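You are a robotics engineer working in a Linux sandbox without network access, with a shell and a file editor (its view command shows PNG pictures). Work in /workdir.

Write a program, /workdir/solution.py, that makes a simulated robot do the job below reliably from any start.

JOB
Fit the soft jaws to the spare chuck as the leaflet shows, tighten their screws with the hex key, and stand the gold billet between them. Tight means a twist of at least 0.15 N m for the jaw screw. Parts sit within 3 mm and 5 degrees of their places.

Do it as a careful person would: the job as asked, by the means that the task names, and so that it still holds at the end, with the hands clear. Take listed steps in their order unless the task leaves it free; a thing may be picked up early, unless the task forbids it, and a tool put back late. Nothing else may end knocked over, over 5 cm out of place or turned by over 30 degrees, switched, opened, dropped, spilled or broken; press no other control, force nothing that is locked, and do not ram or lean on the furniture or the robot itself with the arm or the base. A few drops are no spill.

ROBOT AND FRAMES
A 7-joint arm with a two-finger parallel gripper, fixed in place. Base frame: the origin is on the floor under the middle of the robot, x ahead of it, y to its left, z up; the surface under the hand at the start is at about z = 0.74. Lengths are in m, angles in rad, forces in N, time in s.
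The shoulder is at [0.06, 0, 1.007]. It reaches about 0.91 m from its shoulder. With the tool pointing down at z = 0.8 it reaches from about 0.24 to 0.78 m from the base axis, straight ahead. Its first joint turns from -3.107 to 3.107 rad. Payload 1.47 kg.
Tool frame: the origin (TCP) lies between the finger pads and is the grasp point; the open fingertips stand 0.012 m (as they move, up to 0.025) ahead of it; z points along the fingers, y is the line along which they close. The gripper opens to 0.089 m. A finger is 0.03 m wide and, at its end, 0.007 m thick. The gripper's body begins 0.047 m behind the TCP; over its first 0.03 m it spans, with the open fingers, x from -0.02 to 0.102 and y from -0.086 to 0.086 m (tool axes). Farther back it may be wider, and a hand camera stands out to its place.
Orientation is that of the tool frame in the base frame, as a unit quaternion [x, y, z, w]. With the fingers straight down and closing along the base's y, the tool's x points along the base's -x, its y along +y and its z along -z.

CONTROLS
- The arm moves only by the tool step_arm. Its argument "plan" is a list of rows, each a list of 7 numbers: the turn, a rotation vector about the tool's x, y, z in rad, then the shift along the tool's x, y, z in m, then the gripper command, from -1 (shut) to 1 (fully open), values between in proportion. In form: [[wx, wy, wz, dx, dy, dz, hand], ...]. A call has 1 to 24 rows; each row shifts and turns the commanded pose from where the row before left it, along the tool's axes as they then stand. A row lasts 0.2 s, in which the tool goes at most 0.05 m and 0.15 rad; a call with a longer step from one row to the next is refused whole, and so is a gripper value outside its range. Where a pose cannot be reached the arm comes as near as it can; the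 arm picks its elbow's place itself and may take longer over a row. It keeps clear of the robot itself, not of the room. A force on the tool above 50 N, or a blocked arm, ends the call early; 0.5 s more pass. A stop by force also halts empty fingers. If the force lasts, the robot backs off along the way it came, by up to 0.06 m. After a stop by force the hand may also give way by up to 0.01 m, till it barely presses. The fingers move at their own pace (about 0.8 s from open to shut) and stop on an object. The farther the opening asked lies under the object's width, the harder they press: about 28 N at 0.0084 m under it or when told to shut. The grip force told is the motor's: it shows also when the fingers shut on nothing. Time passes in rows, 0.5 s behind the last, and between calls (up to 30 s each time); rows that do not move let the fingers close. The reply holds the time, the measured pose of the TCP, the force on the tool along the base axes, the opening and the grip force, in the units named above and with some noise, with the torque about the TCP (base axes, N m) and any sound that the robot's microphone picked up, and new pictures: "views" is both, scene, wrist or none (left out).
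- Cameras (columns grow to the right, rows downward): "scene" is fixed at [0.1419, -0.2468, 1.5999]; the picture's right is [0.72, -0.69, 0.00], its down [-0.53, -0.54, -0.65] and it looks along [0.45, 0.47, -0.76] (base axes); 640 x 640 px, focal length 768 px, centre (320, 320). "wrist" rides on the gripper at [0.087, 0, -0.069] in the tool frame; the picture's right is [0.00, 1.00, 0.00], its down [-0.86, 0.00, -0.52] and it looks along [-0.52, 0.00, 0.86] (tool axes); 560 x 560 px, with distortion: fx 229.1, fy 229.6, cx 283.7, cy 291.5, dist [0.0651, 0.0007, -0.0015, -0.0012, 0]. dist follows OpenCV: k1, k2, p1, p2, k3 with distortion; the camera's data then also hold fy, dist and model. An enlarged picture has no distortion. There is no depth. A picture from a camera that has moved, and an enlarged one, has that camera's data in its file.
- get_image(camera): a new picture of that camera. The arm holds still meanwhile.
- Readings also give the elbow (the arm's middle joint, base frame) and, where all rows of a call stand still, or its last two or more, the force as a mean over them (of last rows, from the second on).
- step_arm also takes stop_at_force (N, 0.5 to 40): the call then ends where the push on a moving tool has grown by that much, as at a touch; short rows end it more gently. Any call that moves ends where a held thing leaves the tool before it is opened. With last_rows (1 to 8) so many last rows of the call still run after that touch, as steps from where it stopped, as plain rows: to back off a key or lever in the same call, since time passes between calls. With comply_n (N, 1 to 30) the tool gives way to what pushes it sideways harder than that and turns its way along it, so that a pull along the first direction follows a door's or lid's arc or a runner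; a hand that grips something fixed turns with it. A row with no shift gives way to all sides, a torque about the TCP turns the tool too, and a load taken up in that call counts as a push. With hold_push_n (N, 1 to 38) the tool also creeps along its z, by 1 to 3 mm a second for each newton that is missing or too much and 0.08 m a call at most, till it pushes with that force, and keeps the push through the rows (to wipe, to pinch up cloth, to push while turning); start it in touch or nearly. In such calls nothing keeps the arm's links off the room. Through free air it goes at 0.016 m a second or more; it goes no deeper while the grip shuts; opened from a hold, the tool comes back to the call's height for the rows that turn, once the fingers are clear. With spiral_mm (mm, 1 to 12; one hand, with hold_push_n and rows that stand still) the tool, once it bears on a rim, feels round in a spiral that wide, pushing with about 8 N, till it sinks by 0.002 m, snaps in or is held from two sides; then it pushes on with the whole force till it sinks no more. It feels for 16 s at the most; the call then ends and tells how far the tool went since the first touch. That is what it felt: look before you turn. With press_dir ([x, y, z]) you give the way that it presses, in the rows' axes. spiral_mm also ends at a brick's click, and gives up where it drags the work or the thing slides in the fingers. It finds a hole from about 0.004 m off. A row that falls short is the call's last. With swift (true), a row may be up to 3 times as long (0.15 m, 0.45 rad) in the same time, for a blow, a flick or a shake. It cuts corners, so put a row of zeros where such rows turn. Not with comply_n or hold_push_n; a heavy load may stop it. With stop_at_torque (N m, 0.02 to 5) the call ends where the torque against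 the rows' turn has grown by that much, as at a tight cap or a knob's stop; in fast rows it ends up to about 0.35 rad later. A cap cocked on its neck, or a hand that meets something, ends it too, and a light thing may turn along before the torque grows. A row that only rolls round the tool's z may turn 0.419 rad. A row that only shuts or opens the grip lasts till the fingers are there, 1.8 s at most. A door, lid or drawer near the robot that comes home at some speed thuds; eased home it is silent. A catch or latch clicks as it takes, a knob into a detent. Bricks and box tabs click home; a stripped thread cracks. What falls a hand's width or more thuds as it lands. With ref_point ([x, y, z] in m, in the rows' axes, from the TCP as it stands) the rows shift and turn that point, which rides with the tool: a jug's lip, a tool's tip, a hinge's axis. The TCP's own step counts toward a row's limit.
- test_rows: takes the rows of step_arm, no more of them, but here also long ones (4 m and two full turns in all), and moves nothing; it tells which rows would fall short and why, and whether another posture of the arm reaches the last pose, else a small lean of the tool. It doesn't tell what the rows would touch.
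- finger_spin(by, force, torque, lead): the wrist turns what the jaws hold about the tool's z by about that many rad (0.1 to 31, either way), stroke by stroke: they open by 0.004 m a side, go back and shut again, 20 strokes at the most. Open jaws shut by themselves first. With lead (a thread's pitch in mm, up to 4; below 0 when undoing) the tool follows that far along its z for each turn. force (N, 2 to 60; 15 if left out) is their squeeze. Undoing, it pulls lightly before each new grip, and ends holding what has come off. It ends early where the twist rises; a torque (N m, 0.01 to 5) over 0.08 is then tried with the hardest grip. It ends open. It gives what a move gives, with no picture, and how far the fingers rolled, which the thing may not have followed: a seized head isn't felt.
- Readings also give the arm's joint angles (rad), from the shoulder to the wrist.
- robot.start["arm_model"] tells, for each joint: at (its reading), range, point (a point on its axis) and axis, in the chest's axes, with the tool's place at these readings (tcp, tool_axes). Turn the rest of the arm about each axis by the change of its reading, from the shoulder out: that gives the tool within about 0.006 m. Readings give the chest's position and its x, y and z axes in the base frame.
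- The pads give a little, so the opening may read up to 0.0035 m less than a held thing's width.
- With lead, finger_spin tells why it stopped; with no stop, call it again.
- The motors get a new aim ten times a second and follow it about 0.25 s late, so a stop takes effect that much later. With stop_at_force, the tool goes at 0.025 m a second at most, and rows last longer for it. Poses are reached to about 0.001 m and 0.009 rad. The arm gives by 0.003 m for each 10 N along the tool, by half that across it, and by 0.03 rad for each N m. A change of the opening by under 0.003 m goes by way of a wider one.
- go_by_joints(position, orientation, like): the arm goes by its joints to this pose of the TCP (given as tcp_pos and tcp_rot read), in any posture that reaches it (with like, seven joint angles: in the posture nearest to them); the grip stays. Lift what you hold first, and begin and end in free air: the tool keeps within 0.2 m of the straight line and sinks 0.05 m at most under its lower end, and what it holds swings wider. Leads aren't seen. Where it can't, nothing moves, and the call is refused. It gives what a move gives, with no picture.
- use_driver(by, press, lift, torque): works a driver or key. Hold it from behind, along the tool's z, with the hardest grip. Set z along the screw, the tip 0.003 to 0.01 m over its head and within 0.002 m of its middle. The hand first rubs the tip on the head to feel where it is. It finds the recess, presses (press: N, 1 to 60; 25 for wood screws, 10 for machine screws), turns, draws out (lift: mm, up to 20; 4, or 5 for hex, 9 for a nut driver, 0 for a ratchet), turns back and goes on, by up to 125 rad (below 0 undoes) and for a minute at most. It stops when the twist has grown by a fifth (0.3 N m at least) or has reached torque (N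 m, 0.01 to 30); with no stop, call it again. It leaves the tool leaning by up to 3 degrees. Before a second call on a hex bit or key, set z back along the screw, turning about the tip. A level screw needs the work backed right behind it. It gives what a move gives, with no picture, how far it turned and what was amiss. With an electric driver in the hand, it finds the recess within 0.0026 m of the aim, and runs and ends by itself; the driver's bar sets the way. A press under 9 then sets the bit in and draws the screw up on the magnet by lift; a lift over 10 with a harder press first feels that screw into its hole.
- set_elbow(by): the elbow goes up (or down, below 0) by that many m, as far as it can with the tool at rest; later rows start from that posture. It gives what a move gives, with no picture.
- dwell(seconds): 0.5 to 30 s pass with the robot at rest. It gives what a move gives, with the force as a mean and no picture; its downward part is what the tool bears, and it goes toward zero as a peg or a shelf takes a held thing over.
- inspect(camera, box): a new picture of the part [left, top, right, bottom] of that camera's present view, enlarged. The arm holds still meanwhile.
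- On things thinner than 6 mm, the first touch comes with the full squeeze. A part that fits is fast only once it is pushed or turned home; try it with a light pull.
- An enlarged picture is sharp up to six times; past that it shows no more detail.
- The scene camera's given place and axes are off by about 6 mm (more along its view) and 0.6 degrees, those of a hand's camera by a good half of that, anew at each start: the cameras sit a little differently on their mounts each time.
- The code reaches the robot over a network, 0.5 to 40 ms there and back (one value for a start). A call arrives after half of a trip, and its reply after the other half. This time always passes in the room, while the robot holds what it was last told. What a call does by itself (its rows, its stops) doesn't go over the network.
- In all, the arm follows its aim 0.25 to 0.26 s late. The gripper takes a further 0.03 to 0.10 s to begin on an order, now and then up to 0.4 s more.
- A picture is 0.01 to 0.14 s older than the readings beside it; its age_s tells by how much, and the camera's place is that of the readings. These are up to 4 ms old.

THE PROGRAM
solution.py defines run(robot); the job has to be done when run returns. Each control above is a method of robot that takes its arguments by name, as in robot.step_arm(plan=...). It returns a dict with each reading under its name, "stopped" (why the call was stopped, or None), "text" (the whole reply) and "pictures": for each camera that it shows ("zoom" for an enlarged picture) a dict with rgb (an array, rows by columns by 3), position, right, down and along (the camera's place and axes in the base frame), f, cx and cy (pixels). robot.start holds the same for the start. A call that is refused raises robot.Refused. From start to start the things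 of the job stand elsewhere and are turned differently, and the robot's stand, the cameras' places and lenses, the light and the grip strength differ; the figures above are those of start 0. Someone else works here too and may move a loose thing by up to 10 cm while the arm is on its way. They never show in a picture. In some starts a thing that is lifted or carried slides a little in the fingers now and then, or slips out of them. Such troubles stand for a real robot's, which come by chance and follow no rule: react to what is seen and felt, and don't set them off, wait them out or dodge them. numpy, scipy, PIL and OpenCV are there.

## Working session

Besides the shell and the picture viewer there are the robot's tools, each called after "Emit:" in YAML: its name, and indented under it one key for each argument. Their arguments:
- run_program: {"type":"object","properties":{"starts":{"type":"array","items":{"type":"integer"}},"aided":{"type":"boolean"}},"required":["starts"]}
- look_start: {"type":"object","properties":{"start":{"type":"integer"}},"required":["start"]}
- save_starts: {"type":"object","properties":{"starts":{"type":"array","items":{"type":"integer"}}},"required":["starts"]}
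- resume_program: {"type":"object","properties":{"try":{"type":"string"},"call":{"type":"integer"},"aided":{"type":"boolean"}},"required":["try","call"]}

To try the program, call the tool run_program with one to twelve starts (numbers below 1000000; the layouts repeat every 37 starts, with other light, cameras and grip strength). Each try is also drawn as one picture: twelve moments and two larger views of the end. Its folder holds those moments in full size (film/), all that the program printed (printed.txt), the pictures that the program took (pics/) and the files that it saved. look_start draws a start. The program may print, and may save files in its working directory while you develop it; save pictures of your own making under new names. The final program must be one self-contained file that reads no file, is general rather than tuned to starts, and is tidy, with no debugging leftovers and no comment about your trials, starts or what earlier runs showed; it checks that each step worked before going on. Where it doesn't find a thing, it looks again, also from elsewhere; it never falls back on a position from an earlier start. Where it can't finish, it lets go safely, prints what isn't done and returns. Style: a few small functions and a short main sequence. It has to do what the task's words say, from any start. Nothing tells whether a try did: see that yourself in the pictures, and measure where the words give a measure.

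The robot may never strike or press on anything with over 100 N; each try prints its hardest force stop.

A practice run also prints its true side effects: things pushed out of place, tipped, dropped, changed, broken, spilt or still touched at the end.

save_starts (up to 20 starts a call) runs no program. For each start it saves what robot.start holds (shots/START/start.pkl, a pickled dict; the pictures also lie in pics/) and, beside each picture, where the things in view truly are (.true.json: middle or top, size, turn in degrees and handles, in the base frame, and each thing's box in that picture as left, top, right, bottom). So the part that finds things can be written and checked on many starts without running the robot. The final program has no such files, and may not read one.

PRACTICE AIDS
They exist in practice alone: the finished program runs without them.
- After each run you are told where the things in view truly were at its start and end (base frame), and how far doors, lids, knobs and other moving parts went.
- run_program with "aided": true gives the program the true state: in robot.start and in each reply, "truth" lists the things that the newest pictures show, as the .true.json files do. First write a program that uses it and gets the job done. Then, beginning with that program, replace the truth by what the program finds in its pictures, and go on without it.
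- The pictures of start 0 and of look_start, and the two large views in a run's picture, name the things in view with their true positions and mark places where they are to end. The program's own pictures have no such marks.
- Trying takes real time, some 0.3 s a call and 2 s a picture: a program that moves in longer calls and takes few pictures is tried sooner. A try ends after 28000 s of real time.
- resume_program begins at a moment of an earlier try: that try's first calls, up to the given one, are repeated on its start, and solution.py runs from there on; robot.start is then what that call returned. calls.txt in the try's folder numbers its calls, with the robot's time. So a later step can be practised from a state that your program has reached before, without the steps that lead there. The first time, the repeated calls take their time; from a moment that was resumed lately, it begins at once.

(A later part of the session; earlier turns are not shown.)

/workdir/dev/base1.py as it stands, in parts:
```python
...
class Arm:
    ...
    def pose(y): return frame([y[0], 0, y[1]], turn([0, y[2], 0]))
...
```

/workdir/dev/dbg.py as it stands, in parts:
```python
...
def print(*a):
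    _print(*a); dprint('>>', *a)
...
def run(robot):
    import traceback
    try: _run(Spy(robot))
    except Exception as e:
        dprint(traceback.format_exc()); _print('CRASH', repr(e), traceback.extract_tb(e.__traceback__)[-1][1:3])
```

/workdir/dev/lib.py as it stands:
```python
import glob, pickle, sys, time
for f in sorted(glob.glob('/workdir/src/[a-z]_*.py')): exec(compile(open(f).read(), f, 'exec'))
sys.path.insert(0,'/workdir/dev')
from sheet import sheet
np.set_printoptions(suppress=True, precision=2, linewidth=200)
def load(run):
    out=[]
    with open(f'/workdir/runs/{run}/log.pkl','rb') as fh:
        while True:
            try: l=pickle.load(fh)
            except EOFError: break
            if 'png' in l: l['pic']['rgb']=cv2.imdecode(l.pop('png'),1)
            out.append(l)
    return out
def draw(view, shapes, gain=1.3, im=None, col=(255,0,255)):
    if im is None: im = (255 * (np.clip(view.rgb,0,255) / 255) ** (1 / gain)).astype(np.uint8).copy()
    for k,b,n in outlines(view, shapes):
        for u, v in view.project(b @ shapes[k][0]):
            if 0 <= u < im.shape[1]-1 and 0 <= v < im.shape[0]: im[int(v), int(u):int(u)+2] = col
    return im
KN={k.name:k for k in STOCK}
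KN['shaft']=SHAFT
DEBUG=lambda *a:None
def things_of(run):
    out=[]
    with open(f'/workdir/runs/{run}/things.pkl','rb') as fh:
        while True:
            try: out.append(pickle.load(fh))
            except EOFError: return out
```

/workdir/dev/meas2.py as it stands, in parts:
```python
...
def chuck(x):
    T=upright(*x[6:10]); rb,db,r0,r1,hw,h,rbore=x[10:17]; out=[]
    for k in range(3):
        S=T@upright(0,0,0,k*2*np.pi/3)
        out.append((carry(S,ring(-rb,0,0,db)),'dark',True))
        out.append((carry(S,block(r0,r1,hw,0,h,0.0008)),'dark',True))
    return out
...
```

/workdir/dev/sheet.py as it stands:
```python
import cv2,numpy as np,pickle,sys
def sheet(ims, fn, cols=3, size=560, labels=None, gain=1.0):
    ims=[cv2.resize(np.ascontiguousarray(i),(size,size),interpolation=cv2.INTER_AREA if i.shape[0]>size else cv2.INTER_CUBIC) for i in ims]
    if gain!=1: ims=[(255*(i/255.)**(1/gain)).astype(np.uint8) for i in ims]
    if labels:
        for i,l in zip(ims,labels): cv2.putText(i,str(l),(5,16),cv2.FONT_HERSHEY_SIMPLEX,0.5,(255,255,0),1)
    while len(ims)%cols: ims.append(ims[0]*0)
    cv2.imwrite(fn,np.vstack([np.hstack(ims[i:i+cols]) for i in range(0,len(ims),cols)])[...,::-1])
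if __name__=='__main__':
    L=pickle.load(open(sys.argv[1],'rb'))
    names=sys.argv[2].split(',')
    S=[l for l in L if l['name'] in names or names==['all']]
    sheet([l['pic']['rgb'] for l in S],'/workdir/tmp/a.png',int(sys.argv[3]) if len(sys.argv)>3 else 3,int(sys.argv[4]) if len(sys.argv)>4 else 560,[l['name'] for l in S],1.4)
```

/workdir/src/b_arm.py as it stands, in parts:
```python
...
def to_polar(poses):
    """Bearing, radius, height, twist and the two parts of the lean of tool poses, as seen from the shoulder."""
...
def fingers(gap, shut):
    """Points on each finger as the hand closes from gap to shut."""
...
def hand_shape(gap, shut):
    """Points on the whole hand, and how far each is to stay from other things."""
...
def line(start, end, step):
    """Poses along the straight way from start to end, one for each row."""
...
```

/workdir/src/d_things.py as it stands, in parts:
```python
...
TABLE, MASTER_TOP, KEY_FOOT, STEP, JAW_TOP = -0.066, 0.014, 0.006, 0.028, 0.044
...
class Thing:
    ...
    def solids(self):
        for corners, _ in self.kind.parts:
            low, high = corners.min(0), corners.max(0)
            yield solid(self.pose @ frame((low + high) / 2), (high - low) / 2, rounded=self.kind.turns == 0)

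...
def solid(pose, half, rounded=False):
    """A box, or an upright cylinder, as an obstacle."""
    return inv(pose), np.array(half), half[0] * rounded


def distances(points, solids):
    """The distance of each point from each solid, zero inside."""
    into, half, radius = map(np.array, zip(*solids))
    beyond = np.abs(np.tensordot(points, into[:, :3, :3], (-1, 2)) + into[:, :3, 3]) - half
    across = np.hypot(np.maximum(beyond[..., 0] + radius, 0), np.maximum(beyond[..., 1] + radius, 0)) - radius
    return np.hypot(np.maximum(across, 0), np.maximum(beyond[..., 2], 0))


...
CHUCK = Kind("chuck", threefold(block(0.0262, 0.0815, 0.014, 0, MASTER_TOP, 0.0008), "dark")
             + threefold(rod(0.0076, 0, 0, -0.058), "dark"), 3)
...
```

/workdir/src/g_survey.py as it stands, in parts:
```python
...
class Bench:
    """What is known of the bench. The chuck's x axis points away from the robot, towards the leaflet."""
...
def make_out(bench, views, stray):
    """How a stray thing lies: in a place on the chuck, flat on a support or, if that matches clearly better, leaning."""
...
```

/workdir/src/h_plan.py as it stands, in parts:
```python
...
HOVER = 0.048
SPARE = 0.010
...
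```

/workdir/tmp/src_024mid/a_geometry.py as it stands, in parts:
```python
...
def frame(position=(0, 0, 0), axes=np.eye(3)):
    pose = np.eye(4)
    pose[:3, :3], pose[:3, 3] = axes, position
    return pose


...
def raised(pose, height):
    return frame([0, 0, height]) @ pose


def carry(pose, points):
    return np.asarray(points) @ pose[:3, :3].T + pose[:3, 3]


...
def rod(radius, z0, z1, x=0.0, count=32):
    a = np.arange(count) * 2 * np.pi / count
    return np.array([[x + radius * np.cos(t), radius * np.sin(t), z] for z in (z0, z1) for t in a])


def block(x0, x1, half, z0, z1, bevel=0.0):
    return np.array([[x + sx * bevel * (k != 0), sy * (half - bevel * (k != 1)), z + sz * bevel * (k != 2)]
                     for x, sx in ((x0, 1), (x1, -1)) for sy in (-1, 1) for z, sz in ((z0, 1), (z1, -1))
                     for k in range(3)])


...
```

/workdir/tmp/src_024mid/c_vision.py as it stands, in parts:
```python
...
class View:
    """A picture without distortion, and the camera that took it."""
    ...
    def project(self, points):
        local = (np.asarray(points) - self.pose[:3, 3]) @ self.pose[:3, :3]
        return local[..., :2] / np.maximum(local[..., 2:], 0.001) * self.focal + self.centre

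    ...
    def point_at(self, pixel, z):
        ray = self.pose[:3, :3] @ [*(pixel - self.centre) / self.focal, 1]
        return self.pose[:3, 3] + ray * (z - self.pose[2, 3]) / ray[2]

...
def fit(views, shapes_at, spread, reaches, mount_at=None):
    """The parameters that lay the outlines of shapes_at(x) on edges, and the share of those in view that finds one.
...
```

```bash
cd /workdir && sed -i 's/|went" |/|went\\|set_elbow" |/' dev/lg2 && grep -h "set_elbow\|SHORT\|blocked\|passed its limit" runs/028_start5/dbg.txt | sed 's/{.*}//; s/; the commanded.*one//' | awk 'NR<4 || /SHORT|blocked|limit/' | cut -c1-220;  grep -h "set_elbow\|SHORT" runs/028_start3/dbg.txt | sed 's/{.*}//' | head -14 | cut -c1-160; dev/lg2 028_start4 0 99999 130 | grep -v "grip gap" | head -90
```

```text
   [25 t=39.4 set_elbow]   p [0.1312, -0.4835, 0.9414] gap 0.0887 J [-2.6  0.3  1.1  2.  -0.   1.1 -1.7]
   [63 t=127.3 set_elbow]   p [0.2366, -0.3865, 0.8376] gap 0.0216 J [ 0.7 -0.4 -2.3  2.7 -1.1 -0.5  0.1]
   [68 t=143.2 set_elbow]   p [0.4453, -0.3709, 0.8536] gap 0.0216 J [ 2.3 -0.5 -2.7  1.8 -0.9  1.3  2.3]
210 SHORT [-0.01 -0.    0.01] 1 polar [-1.03  0.55  0.78  1.63 -0.    0.  ] J [ 1.3 -0.8 -2.2  1.8 -0.8  0.9 -1.1] []
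   [215 t=367.6 step_arm] stopped in row 1: the force on the tool passed its limit at 50 N (the readings are from after the stop)  p [0.3465, -0.4734, 0.7761] gap 0.0377 J [ 1.3 -0.8 -2.2  1.8 -0.8  1.  -1.1]
306 SHORT [ 0.01  0.   -0.01] 12 polar [-1.18  0.77  0.81 -0.04 -0.02 -0.34] J [-1.2  1.   0.1  1.  -0.2  0.8  0.1] []
   [371 t=739.8 step_arm] stopped in row 2: the arm was blocked (forearm on something outside)  p [0.5263, -0.5346, 0.8072] gap 0.077 J [-1.9  1.5  1.2  1.5 -0.3  0.5 -1.3]
   [402 t=851.1 step_arm] stopped in row 2: the arm was blocked (forearm on something outside)  p [0.5308, -0.5331, 0.8023] gap 0.077 J [-1.8  1.5  1.2  1.5 -0.3  0.5 -1.4]
   [433 t=963.4 step_arm] stopped in row 2: the arm was blocked (forearm on something outside)  p [0.5268, -0.5341, 0.8014] gap 0.077 J [-1.9  1.4  1.2  1.5 -0.3  0.4 -1.4]
   [26 t=37.7 set_elbow]   p [0.5735, -0.0031, 0.9403] gap 0.0889 J [-0.4  0.2  0.3  1.9  0.1  1.1 -1.9]
   [32 t=46.8 set_elbow]   p [0.5272, 0.3096, 1.0614] gap 0.0889 J [-0.   0.1  0.7  1.8 -0.3  1.   0.8]
   [207 t=339.1 set_elbow]   p [0.6477, 0.4077, 0.8587] gap 0.0396 J [ 1.1  1.3 -0.9  0.6  0.2  1.4  1.6]
   [279 t=430.5 set_elbow]   p [0.6291, -0.2087, 1.0587] gap 0.0197 J [ 0.3  0.2 -0.7  1.7  0.4  1.  -0.6]
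   [286 t=450.0 set_elbow]   p [0.5959, -0.1945, 0.8504] gap 0.0197 J [-0.6  0.6  0.   1.7  0.8  1.2 -2.2]
   [291 t=470.2 set_elbow]   p [0.5235, -0.0022, 0.8371] gap 0.0228 J [ 1.   0.4 -0.5  2.6  1.2 -0.5 -0.2]
   [303 t=483.3 set_elbow]   p [0.4931, -0.1041, 0.8535] gap 0.0132 J [-0.8  0.7  0.8  1.7  2.6 -1.  -3. ]
304 SHORT [ 0.07 -0.08 -0.  ] 11 polar [-0.02  0.55  0.92  0.04  0.    0.  ] J [-0.2  1.2  0.9  0.5  2.3 -1.7 -3. ] ['out of reach, approached as far as the arm
   [305 t=486.5 set_elbow]   p [0.6131, -0.0125, 0.9236] gap 0.0132 J [-0.2  1.2  0.9  0.5  2.3 -1.7 -3. ]
   [309 t=490.8 set_elbow]   p [0.5367, -0.1878, 0.8609] gap 0.0132 J [-0.5  0.8  0.2  1.2  3.  -1.2 -2.9]
   [328 t=508.2 set_elbow]   p [0.5362, -0.186, 0.8888] gap 0.0234 J [-0.6  0.8  0.6  1.2  2.7 -1.3 -2.7]
   [377 t=608.4 set_elbow]   p [0.6804, -0.018, 0.9024] gap 0.0187 J [ 0.5  0.6 -0.6  1.5  0.1  1.1  1.4]
   [420 t=739.4 set_elbow]   p [0.3249, 0.4893, 1.0614] gap 0.0187 J [ 0.5  0.2  0.7  1.6 -0.5  1.3  1.4]
   [461 t=875.6 set_elbow]   p [0.5236, -0.0042, 0.8381] gap 0.0228 J [ 0.8  0.3 -0.4  2.6  1.2 -0.6 -0.3]
53 INJECT key 7 9 [59 33 63]
>> dropped
75 t155 ex key [40 131 -60] up [0 1 0] -> [0 -1 -0] [1 1] err [-0.4 -0.4 -0.2 -0.2]
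98 t=187.5 {'heard': 'thud'} p [0.6084, 0.2599, 0.875] gap 0.0181
98 INJECT key 3 12 [-109 138 69]
>> dropped
120 t234 ex key [-154 164 -55] up [-1 0 0] -> [0 0 1] [0.99 0.91] err [-0.4 0 -0.2 -0.1]
>> the fingers met something on the way to the key
203 t374 ex key [39 131 -60] up [0 1 0] -> [0 -1 -0] [1 1] err [-0.5 -0.4 -0.2 -0.3]
>> the fingers met something on the way to the key
233 t446 ex key [40 131 -60] up [0 1 0] -> [0 -1 -0] [1 1] err [-0.4 -0.5 -0.2 -0.2]
238 t473 see key moved [-2.7 6.3] 13.1 share 0.25 err [-60.2 0.6 -0.2 -12.3]
>> the key is not where it should be
259 t520 ex key [99 136 -60] up [0 1 0] -> [0 -1 -0] [0.99 0.99] err [0.3 -0 -0.2 -0.1]
364 INJECT soft jaw 5 8 [51 33 74]
>> dropped
385 t731 ex soft jaw [79 318 -51] up [0 1 0] -> [0 1 0] [0.87 1 ] err [-0.5 -0.1 -0.5 0.3]
415 t799 spiral [-1.7 0.9 0.7] F [1.3, -2.7, 2.6]
460 INJECT soft jaw 14 17 [-49 216 -11]
>> dropped
481 t=927.9 {'out of reach, approached as far as the arm can': 'row 17 (row 17: joint 1 at its end (1 is at the shoulder); short b
481 SHORT [-0.02 -0.04 -0.02] 22 polar [0.73 0.61 0.85 -1.01 -0.43 -0.21]
481 t928 ex soft jaw [-39 201 -51] up [0 1 0] -> [0 1 0] [0.86] err [-0.7 0.2 -0.5 0.1]
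560 INJECT screw 0 9 [-131 -122 83]
>> dropped
584 t1100 ex screw [-128 -123 -39] up [0 0 1] -> [0 0 1] [0.87 0.86] err [1.5 -0.1 -0.7 0 ]
595 INJECT screw 7 10 [-29 1 119]
>> dropped
618 t1171 ex screw [-114 4 -59] up [-1 0 0] -> [-1 0 -0] [0.89 0.92] err [0.2 -1.1 -1.9 0 ]
641 t1222 spiral [1.8 1.7 -1.8] F [0.0, -1.1, 0.1]
744 t=1377.3 {'heard': 'thud, thud'} p [0.534, 0.1589, 0.9734] gap 0.0237
744 INJECT hex key 34 45 [-98 -38 169]
>> dropped
768 t1428 ex hex key [-83 141 -57] up [0 1 0] -> [0 1 0.06] [0.79 0.95] err [1.2 -0.6 -2.6 -1.3]
782 t=1475.2 {'heard': 'thud, thud'} p [0.6191, 0.1775, 0.934] gap 0.0859
782 INJECT hex key 9 31 [-55 57 129]
>> dropped
804 t1527 ex hex key [-144 202 -57] up [0 1 0] -> [-0 1 0] [0.79 0.83] err [-0.3 0 -0.2 0.3]
1033 t=1930.5 the torque grew by the amount asked p [0.6188, 0.2059, 0.9518] gap 0.0178
1064 SHORT [-0 0 -0.02] 7 polar [0.35 0.6 0.96 1.23 -0.03 0.02]
1065 SHORT [0 -0 0.02] 12 polar [0.39 0.59 0.99 2.6 0 -0.03]
>> the arm fell short
1156 INJECT billet 8 10 [0 0 117]
>> dropped
1178 t2157 ex billet [28 -53 30] up [0 0 1] -> [0 0 1] [0.94 0.88] err [0.1 -0 -0 0 ]
>> the fingers met something on the way to the billet
1207 t2217 ex billet [28 -53 30] up [0 0 1] -> [0 0 1] [0.94 0.88] err [0 0.1 -0 0 ]
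>> the fingers met something on the way to the billet
1236 t2276 ex billet [28 -52 30] up [0 0 1] -> [0 0 1] [0.94 0.88] err [0.4 0 -0 0 ]
>> the fingers met something on the way to the billet
1265 t2336 ex billet [28 -53 30] up [0 0 1] -> [0 0 1] [0.94 0.89] err [0.2 0 -0 0 ]
>> the fingers met something on the way to the billet
>> FAILED stand the billet between the jaws
```

```bash
cd /workdir/dev && cat >> lib.py <<'EOF'
def cases_of(run):
    out=[]
    with open(f'/workdir/runs/{run}/cases.pkl','rb') as fh:
        while True:
            try: out.append(pickle.load(fh))
            except EOFError: return out
def unflat(t): return Thing(KN[t[0]],*t[1:])
def undump(d):
    b=Bench(Thing(CHUCK,d['chuck'])); b.leaflet=d['leaflet']; b.loose=[unflat(t) for t in d['loose']]; b.fitted=[unflat(t) for t in d['fitted']]
    b.handled={KN[k] for k in d['handled']}; b.key_yaw=d['key_yaw']; return b
def wire(im,view,solids,col=(255,255,0)):
    for into,half,r in solids:
        P=inv(into)
        if r: C=[carry(P,rod(r,z,z)[:32]) for z in (-half[2],half[2])]; E=[(c[i],c[i-1]) for c in C for i in range(32)]
        else:
            c=np.array(list(product((-1,1),repeat=3))); E=[(carry(P,a*half),carry(P,b*half)) for a in c for b in c if np.abs(a-b).sum()==2]
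        for a,b in E:
            if min((a-view.pose[:3,3])@view.pose[:3,2],(b-view.pose[:3,3])@view.pose[:3,2])>0.02:
                cv2.line(im,tuple(view.project(a).astype(int).tolist()),tuple(view.project(b).astype(int).tolist()),col,1)
    return im
EOF
cat > t.py <<'EOF'
from lib import *
ims=[]
for r,ns in (('028_start5',(185,196,206)),('028_start4',(194,203,1178))):
    L=load(r); C=[c for c in cases_of(r)]
    for n in ns:
        i=min(range(len(L)),key=lambda i:abs(L[i]['n']-n)); c=min(C,key=lambda c:abs(c[1][-1]-i)); b=undump(c[-2]); v=View(L[i]['pic'],c[-1])
        ims.append(wire(draw(v,[]),v,b.solids()[1:]))
sheet(ims,'../tmp/a.png',3,426)
EOF
python3 t.py
```

```text
(no output)
```

View /workdir/tmp/a.png

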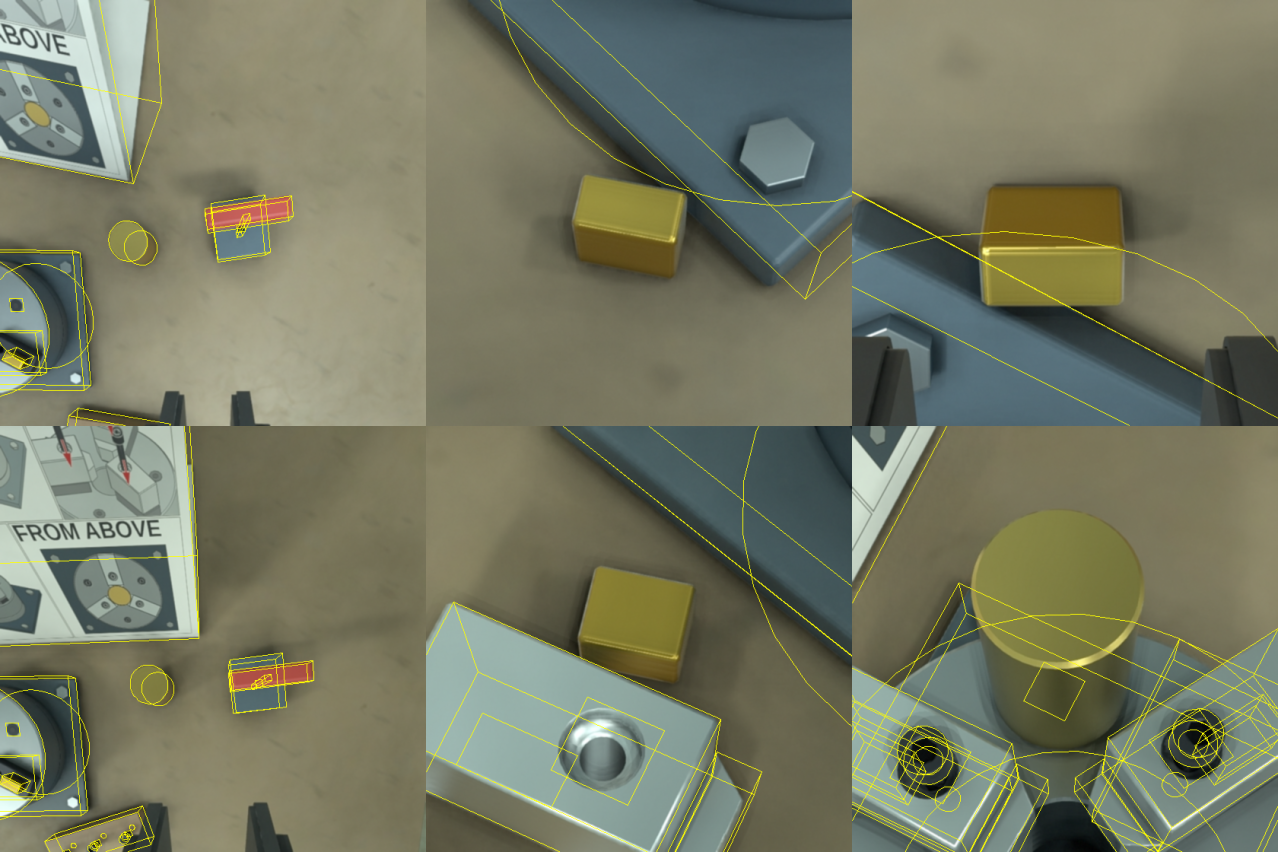

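```bash
cd /workdir/dev && cat > t.py <<'EOF'
from lib import *
ims=[]
for r,ns in (('028_start5',(196,206)),):
    L=load(r); C=[c for c in cases_of(r)]
    for n in ns:
        i=min(range(len(L)),key=lambda i:abs(L[i]['n']-n)); c=min(C,key=lambda c:abs(c[1][-1]-i)); b=undump(c[-2]); v=View(L[i]['pic'],c[-1])
        S=[solid(b.chuck@frame([0,0,TABLE+.008]),[.095,.095,.008]),solid(b.chuck@frame([-.079,.079,TABLE+.019]),[.0075,.0075,.003],True)]
        ims.append(wire(draw(v,[]),v,S))
r='028_start4'; L=load(r); C=cases_of(r); T=things_of(r)
for t in T:
    n=L[t[1]]['n']
    if t[0]=='relocate' and (165<n<215 and t[2]=='key' and t[4]==0 or 1178<n<1195):
        c=min(C,key=lambda c:abs(c[1][-1]-t[1])); b=undump(c[-2]); v=View(L[t[1]]['pic'],t[6]); P=t[7]; gap=L[t[1]]['gap']
        G=raised(P,-HOVER); pts,m=hand_shape(gap,gap-SPARE)
        d=distances(carry(G,pts),b.solids()); k=np.unravel_index(d.argmin(),d.shape)
        print(n,t[2],'gap',gap,'polar',to_polar(P[None])[0],'rel',((inv(b.chuck)@G)[:3,3]*1000).round(),'min',d.min().round(4),pts[k[0]].round(3),k[1],'J',L[t[1]]['joints'])
        im=wire(draw(v,[]),v,b.solids()[1:])
        for u,w in v.project(carry(G,pts[:len(np.vstack(fingers(gap,gap)))])): cv2.circle(im,(int(u),int(w)),2,(255,0,0),-1)
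        ims.append(im)
sheet(ims,'../tmp/a.png',3,426)
EOF
python3 t.py; sed -n '180,186p;1180,1190p' ../runs/028_start4/calls.txt | tr '\n' ';'
```

```text
177 key gap 0.0322 polar [ 0.45  0.69  0.82 -1.51 -0.09  0.  ] rel [ 38. 130. -36.] min 0.001 [-0.01 -0.03  0.01] 27 J [0.752, 1.0, -0.501, 1.054, 0.358, 1.171, 1.381]
208 key gap 0.0322 polar [ 0.45  0.69  0.82 -1.52 -0.09 -0.  ] rel [ 40. 130. -38.] min 0.0014 [-0.01 -0.02  0.03] 0 J [0.588, 0.958, -0.199, 1.054, 0.084, 1.14, 1.506]
1183 billet gap 0.0544 polar [ 0.19  0.62  0.91 -0.17  0.    0.  ] rel [ 29. -53.  53.] min 0.0035 [ 0.01 -0.03  0.02] 21 J [0.297, 0.567, -0.143, 1.438, 0.087, 1.143, 0.122]
180 327.0 s step_arm;181 332.5 s step_arm;182 333.3 s step_arm;183 334.2 s step_arm;184 335.8 s go_by_joints;185 339.0 s step_arm;186 340.1 s dwell;1180 2105.4 s step_arm;1181 2106.1 s step_arm;1182 2106.9 s step_arm;1183 2107.6 s step_arm;1184 2109.3 s step_arm;1185 2110.6 s step_arm;1186 2113.3 s step_arm;1187 2114.5 s step_arm;1188 2117.4 s step_arm;1189 2118.4 s step_arm;1190 2122.4 s step_arm;
```

View /workdir/tmp/a.png

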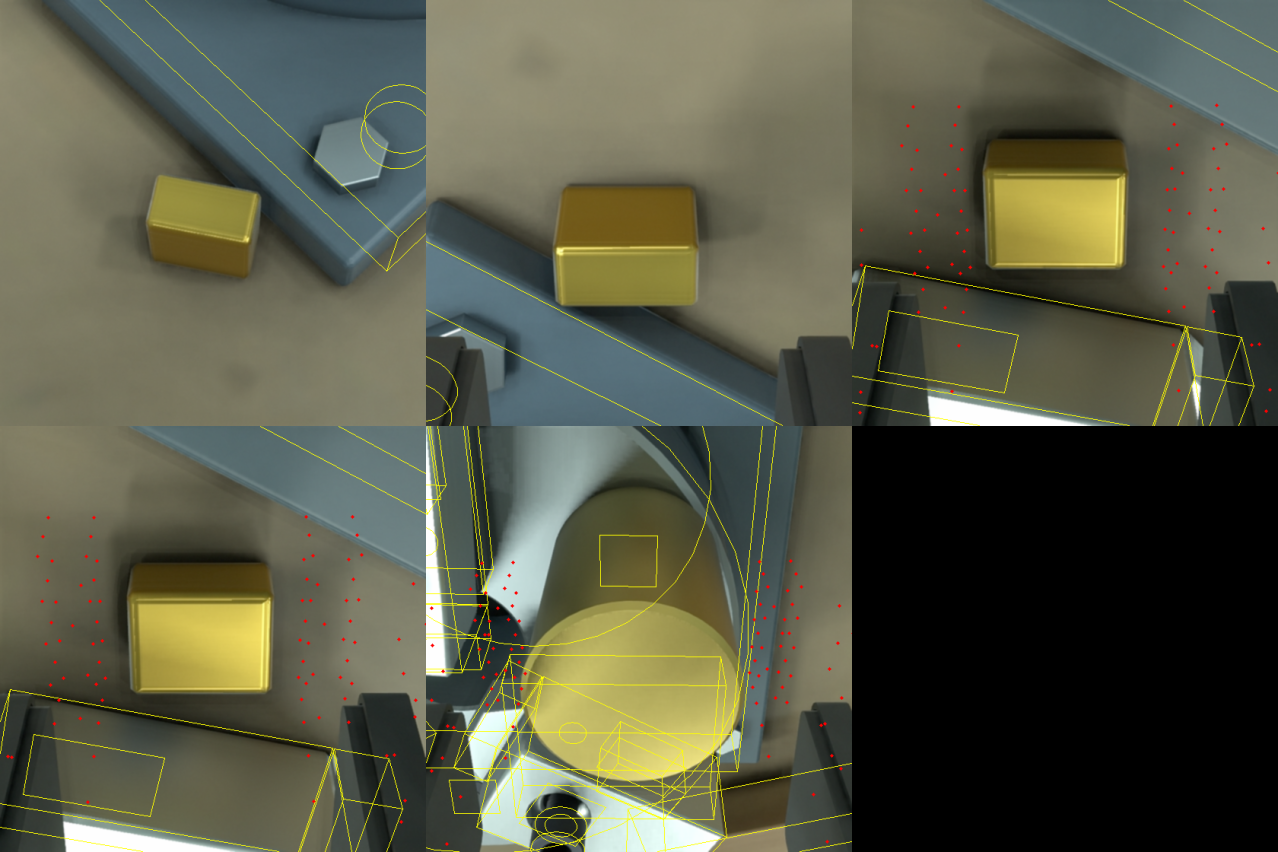

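```bash
cd /workdir/dev && cat > t.py <<'EOF'
from lib import *
r='028_start5'; L=load(r); C=cases_of(r); c=[c for c in C if c[0]=='survey'][0]; b=undump(c[-2]); M=c[-1]
views=[View(l['pic'],M) for l in L[:7]]
def shapes(x):
    h,t,p,bh=np.array([0.104,0.015,0.087,0.006])+x
    return [(carry(b.chuck,block(-h,h,h,TABLE,TABLE+t,0.001)),'blue')]
x,sh=fit(views,shapes,[0.005]*4,(0.006,0.003,0.002,0.001)); print(x+[0.104,0.015,0.087,0.006],sh)
h,t=(x+[0.104,0.015,0.087,0.006])[:2]
ims=[]
for v in [views[2],views[5]]+[View(min(L,key=lambda l:abs(l['n']-n))['pic'],M) for n in (196,)]:
    S=[solid(b.chuck@frame([0,0,TABLE+t/2]),[h,h,t/2])]+[solid(b.chuck@frame([sx*.088,sy*.088,TABLE+t+.003]),[.0075,.0075,.003],True) for sx in (-1,1) for sy in (-1,1)]
    ims.append(wire(draw(v,[]),v,S))
sheet(ims,'../tmp/a.png',3,426)
EOF
python3 t.py; cat > prof.py <<'EOF'
from lib import *
import cProfile,pstats
r='028_start3'; L=load(r); C=cases_of(r)
c=[c for c in C if c[0]=='examine' and c[2][0]=='screw'][0]; b=undump(c[-2]); views=[View(L[i]['pic'],c[-1]) for i in c[1]]
t=time.process_time(); w=time.time()
cProfile.run('make_out(b,views,unflat(c[2]))','/tmp/p'); print(time.process_time()-t,time.time()-w); pstats.Stats('/tmp/p').sort_stats('cumtime').print_stats(14)
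EOF
python3 prof.py | grep -v "^$" | cut -c1-130; nproc; env | grep -i thread
```

```text
[0.1  0.01 0.09 0.01] 0.22747328755451224
13.738164787000002 13.792702198028564
Tue Dec 22 03:05:08 2026    /tmp/p
         1501041 function calls (1490534 primitive calls) in 13.784 seconds
   Ordered by: cumulative time
   List reduced from 335 to 14 due to restriction <14>
   ncalls  tottime  percall  cumtime  percall filename:lineno(function)
        1    0.000    0.000   13.784   13.784 {built-in method builtins.exec}
        1    0.000    0.000   13.784   13.784 <string>:1(<module>)
        1    0.000    0.000   13.784   13.784 /workdir/src/g_survey.py:162(make_out)
        1    0.066    0.066   12.586   12.586 /workdir/src/c_vision.py:158(tumble)
     2520    0.014    0.000   12.082    0.005 /workdir/src/c_vision.py:153(evidence)
       12    0.006    0.001   12.076    1.006 {built-in method builtins.sorted}
     2514    0.015    0.000   12.070    0.005 /workdir/src/c_vision.py:164(<lambda>)
     2520    0.027    0.000   12.068    0.005 {built-in method builtins.sum}
     7560    0.094    0.000   12.041    0.002 /workdir/src/c_vision.py:155(<genexpr>)
     5116    0.803    0.000   11.564    0.002 /workdir/src/c_vision.py:122(standing_out)
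    15428    1.686    0.000    7.821    0.001 /workdir/src/c_vision.py:61(outlines)
    10288    1.967    0.000    4.481    0.000 /workdir/src/c_vision.py:46(rim)
    72048    1.412    0.000    1.412    0.000 {method 'reduce' of 'numpy.ufunc' objects}
    17568    0.048    0.000    0.964    0.000 {method 'sum' of 'numpy.ndarray' objects}
2
```

View /workdir/tmp/a.png

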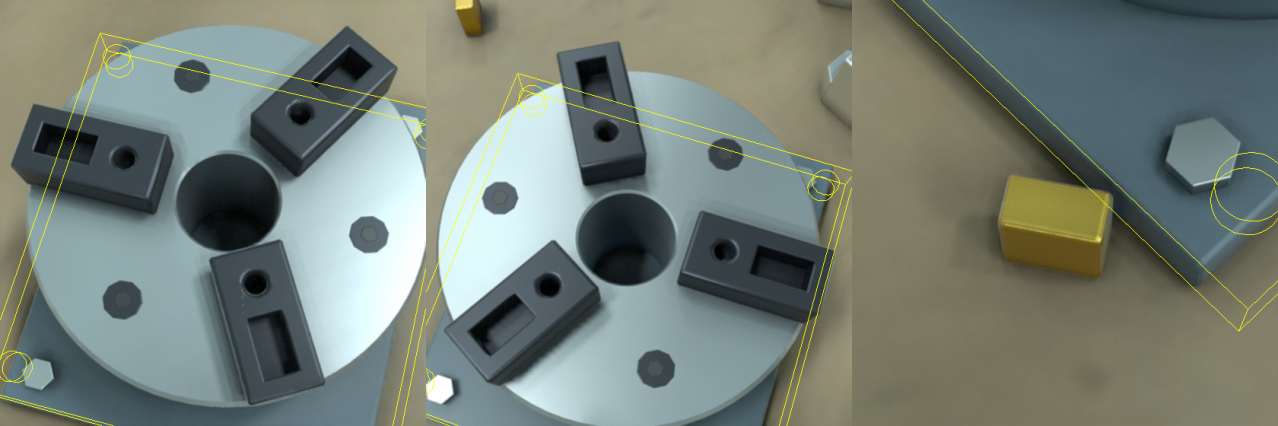

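```bash
cd /workdir/dev && cat > t.py <<'EOF'
from lib import *
r='028_start5'; L=load(r); C=cases_of(r); c=[c for c in C if c[0]=='survey'][0]; b=undump(c[-2]); M=c[-1]
V=[View(L[2]['pic'],M),View(L[5]['pic'],M),View(min(L,key=lambda l:abs(l['n']-196))['pic'],M)]
def at(k,u,v,z): s=len(V[k].rgb)/426; return (carry(inv(b.chuck),V[k].point_at(np.array([u-426*k,v])*s,b.table+z))*1000).round()
for z in (0.016,0.02): print(at(0,38,372,z),at(0,412,127,z),at(1,439,388,z),at(2,1203,150,z))
print('corner foot',at(2,1200,284,0),'top',at(2,1206,255,0.012),at(2,1206,255,0.014),'edge foot',at(2,1000,118,0))
EOF
python3 t.py; cd ..; dev/lg2 028_start3 743 99999 130 | grep -v "grip gap" | head -30; echo;  dev/lg2 028_start17 0 99999 120 | grep -v "grip gap\|ex screw.*err \[-\?[0-9][0-9]\|ex screw.*None" | awk 'NR>12' | head -80
```

```text
[ 75.  87. -50.] [-77. -89. -50.] [-76. -88. -50.] [-75.  88. -50.]
[ 74.  87. -46.] [-76. -86. -46.] [-74. -88. -46.] [-76.  90. -46.]
corner foot [-91. 103. -66.] top [-90. 102. -54.] [-91. 103. -52.] edge foot [-32. 107. -66.]
745 t=1688.2 {'heard': 'thud'} p [0.6065, 0.1272, 0.9753] gap 0.0234
745 INJECT hex key 18 22 [-89 25 169]
>> dropped
767 t1740 ex hex key [-181 -32 -57] up [0 1 0] -> [0 1 0.06] [0.65 0.87] err [-0 -1.9 -2.7 0.4]
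782 t=1786.4 {'heard': 'thud, thud'} p [0.5436, 0.0131, 0.8988] gap 0.0861
782 INJECT hex key 6 24 [-133 -23 92]
>> dropped
805 t1835 ex hex key [-183 -49 -57] up [0 1 0] -> [0 1 0.03] [0.79 0.99] err [-1 -0.9 0.1 -0.1]
810 t1872 see hex key moved [1.1 2.6] 0.5 share 0.58 err [0.6 1.5 0.1 -0.5]
822 t1889 see key holder moved [-0.2 -0.4] 3.2 share 0.29 err [-0 -0.3 -0.2 -3.8]
>> the key holder is not where it should be
827 t1894 see screw rack moved [0.1 -1.9] 5.3 share 0.23 err [1.5 -0.7 -0.2 5.1]
847 t1916 see hex key moved [-0.2 0.2] 0.1 share 0.59 err [0.5 1.6 0.1 -0.7]
867 t1964 see hex key moved [0.1 0.1] 0.0 share 0.55 err [0.5 1.7 0.1 -0.6]
881 t1982 see key holder moved [3.1 4.8] 0.1 share 0.24 err [2.9 4.8 -0.2 -0.3]
>> the key holder is not where it should be
886 t1987 see screw rack moved [-1.4 1.6] 4.4 share 0.26 err [-1 2.6 -0.2 4.8]
903 t2006 see hex key moved [-0.4 0.4] 0.6 share 0.56 err [0.7 1.8 0.1 -0.3]
923 t2054 see hex key moved [0 0.1] 0.1 share 0.59 err [0.8 1.9 0.1 -0.3]
938 t2072 see key holder moved [3.2 6.8] 0.2 share 0.20 err [3 6.8 -0.2 -0.8]
>> the key holder is not where it should be
>> FAILED tighten a screw
941 t=2075.7 {'heard': 'thud'} p [0.7036, -0.1986, 0.8733] gap 0.0887
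973 t=2121.9 {'heard': 'thud'} p [0.6403, 0.0689, 0.9569] gap 0.0505
973 INJECT billet 5 10 [50 -85 147]
>> dropped
995 t2164 ex billet [43 -232 -44] up [-1 0 0] -> [-1 0 0] [0.94 0.95] err [0.4 -0.3 -0.2 0 ]
1048 t2260 spiral [-3.2 -1 9 ] F [-0.5, -0.3, -1.0]
1049 t2265 spiral [-7.4 -1.9 2.8] F [0.4, -0.2, -2.0]
1053 t2268 see billet moved [4.2 -0 ] 12.5 share 0.39 err [10.1 -0.5 -5.2 0 ]

>> the fingers met something on the way to the soft jaw
311 t590 ex soft jaw [157 -20 -51] up [0 -1 0] -> [0 0 1] [0.92 0.82] err [0.1 0.7 -0.4 -0.2]
320 t626 ex soft jaw [144 -20 -28] up [0 0 1] -> [-0.07 -0.06 1 ] [0.04 0.9 ] err [-4.3 5.9 9.6 1.5]
326 t670 see soft jaw moved [-4.3 -7.5] 0.7 share 0.57 err [-8.5 -1.6 9.6 2.2]
>> the fingers did not close on the soft jaw
357 t751 ex soft jaw [153 -33 -51] up [0 0 1] -> [0 0 1] [0.93 0.83] err [0.7 1.1 -0.4 -0.2]
366 t785 ex soft jaw [141 -74 -16] up [-1 0 0] -> [0.01 0.04 1 ] [0.89 0.67] err [1.2 1 0.1 -0.1]
398 t843 see soft jaw moved [7.8 4.8] 1.0 share 0.07 err [185.6 14.8 -80.4 23.8]
>> the soft jaw is not where it should be
419 t906 ex soft jaw [31 377 -51] up [0 -1 0] -> [0 0 1] [0.87 0.83] err [-0.4 0.1 -0.4 -0.5]
471 t1001 spiral [0.3 -1.9 -1 ] F [-5.2, 4.2, 7.1]
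477 SHORT [0.01 -0.01 0 ] 19 polar [0.84 0.85 0.81 0.53 0.48 -0.82]
>> the arm fell short
504 INJECT soft jaw 5 9 [-73 269 -11]
>> dropped
527 t1137 ex soft jaw [-33 289 -33] up [-1 0 0] -> [0 0 1] [0.88 0.81] err [-0.1 1.1 -0.4 -0.3]
590 INJECT screw 10 12 [-20 35 119]
>> dropped
685 t1526 ex screw [-84 -176 -59] up [-1 0 0] -> [-0.96 0 0.29] [0.26 0.8 ] err [-2.2 31.9 -8 0 ]
714 t=1611.9 {'heard': 'thud'} p [0.5592, 0.1255, 0.9264] gap 0.0201
714 INJECT screw 3 13 [-63 -238 120]
>> dropped
737 t1655 ex screw [-16 -316 -59] up [-1 0 0] -> [-1 -0 -0.01] [0.97 0.87] err [2.2 2.2 -5.1 0 ]
757 t1722 ex screw [-26 -378 -59] up [-1 0 0] -> [-0.4 0 0.92] [0.49 0.48] err [-4.7 -64.6 -14.1 0 ]
767 t1750 ex screw [-20 -304 -39] up [0 0 1] -> [-0.99 0 -0.12] [0.73 0.84] err [1.6 2.1 -4.4 0 ]
777 t1780 ex screw [-13 -65 21] up [-1 0 0] -> [-0.84 -0 -0.54] [0.66 0.3 ] err [8.2 -21.7 -18.8 0 ]
820 t1920 ex screw [-87 -175 -59] up [-1 0 0] -> [-1 0 0.01] [0.28 0.68] err [-1.2 33.8 -12.8 0 ]
>> there is no way to take the screw
907 t2179 ex screw [-14 -64 21] up [-1 0 0] -> [-0.94 -0 0.33] [0.64 0.24] err [7 -20.8 -10.7 0 ]
>> there is no way to take the screw
>> there is no way to take the screw
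>> there is no way to take the screw
>> there is no way to take the screw
>> FAILED fit a screw
1314 t3589 ex screw [-16 -316 -59] up [-1 0 0] -> [-1 -0 -0] [0.97 0.88] err [2.3 2 -5.4 0 ]
1334 t3653 ex screw [-36 -303 -39] up [0 0 1] -> [-1 -0 0.1] [1 0.67] err [1.8 1.6 -3.9 0 ]
1356 t3725 spiral [0.4 -0.3 9.6] F [0.7, 0.8, 8.2]
1357 t3737 spiral [-2.8 -4 -4.8] F [-0.1, 0.0, 0.6]
1382 t3780 spiral [0.8 -0.1 35.1] F [0.2, -2.1, 6.7]
1383 t3797 spiral [2.1 1.1 31 ] F [-7.4, 0.1, 8.0]
1384 SHORT [0 -0 -0.01] 2 polar [0.43 0.56 0.91 0.13 0 0.02]
>> the screw did not go into its place
1386 t=3800.8 the held thing left the tool p [0.5706, 0.1599, 0.9157] gap 0.0001
>> the held thing left the tool
>> there is no way to take the screw
>> there is no way to take the screw
1544 t4342 see screw moved [-3.1 3.3] 14.2 share 0.40 err [-66.6 -126.7 -80.5 0 ]
>> the screw is not where it should be
>> FAILED fit a screw
1577 t=4389.7 {'heard': 'thud, thud'} p [0.5589, -0.0299, 0.9743] gap 0.0236
1577 INJECT hex key 8 45 [-35 -334 169]
>> dropped
1600 t4439 ex hex key [-37 -158 -57] up [0 1 0] -> [0 1 0.06] [0.97 0.65] err [-1 2.6 -2.9 -1.9]
1615 t=4496.2 {'heard': 'thud, thud'} p [0.5193, -0.0214, 0.8985] gap 0.086
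1615 INJECT hex key 26 28 [-71 -294 93]
>> dropped
1640 t4554 ex hex key [-54 -212 -26] up [-1 0 0] -> [-0.98 -0.21 -0.01] [0.43 0.41] err [304.7 103.4 18.1 81.7]
1647 t4582 ex hex key [-23 118 -26] up [-1 0 0] -> [0 1 0.06] [0.47 0.49] err None
1655 t4610 ex hex key [56 108 -57] up [0 1 0] -> [0.37 0.93 0 ] [0.42 0.52] err None
1663 t4644 ex hex key [-50 -262 -57] up [0 1 0] -> [-0.99 0.13 0.02] [0.49 0.31] err [303.8 83.1 20.8 74.4]
1670 t4673 ex hex key [-32 108 -57] up [0 1 0] -> [-0.9 -0.1 0.43] [0.34 0.57] err None
1692 t4751 ex hex key [-9 596 -57] up [0 1 0] -> [-0.57 0.82 0.04] [0.58 0.5 ] err None
1692 t4751 ex hex key [61 596 -57] up [0 1 0] ->
1698 t4772 ex hex key [-12 572 -26] up [-1 0 0] -> [-0.56 0.83 0.01] [0.56 0.56] err None
1699 t4785 ex hex key [163 596 -57] up [0 1 0] ->
1699 t4785 ex hex key [93 571 -26] up [-1 0 0] ->
>> no loose hex key is to be seen
1722 t4842 ex hex key [-27 118 -26] up [-1 0 0] -> [0.31 0.95 0.04] [0.47 0.51] err None
1731 t4869 ex hex key [41 118 -26] up [-1 0 0] -> [0.02 1 -0 ] [0.41 0.55] err None
1739 t4896 ex hex key [56 108 -57] up [0 1 0] -> [0.14 0.99 0.03] [0.44 0.55] err None
1747 t4922 ex hex key [-31 108 -57] up [0 1 0] -> [0.28 0.96 -0.04] [0.45 0.5 ] err None
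1755 t4951 ex hex key [33 -107 -57] up [0 1 0] -> [-0.1 -0.07 0.99] [0.02 0.3 ] err [290 231.3 67.1 84.7]
1772 t4987 ex hex key [58 596 -57] up [0 1 0] ->
1772 t4987 ex hex key [120 596 -57] up [0 1 0] ->
1778 t5025 ex hex key [31 571 -26] up [-1 0 0] -> [-0.56 0.83 0.01] [0.59 0.52] err None
1785 t5052 ex hex key [-27 118 -26] up [-1 0 0] -> [0 1 0.06] [0.46 0.5 ] err None
1793 t5080 ex hex key [41 118 -26] up [-1 0 0] -> [0.05 1 -0.03] [0.4 0.55] err None
>> no loose hex key is to be seen
1818 t5151 ex hex key [-56 -266 -26] up [-1 0 0] -> [-1 0 0] [0.44 0.55] err [303.3 87.1 30.6 -5.7]
1827 t5180 ex hex key [-26 118 -26] up [-1 0 0] -> [0.46 0.89 -0 ] [0.49 0.51] err None
```

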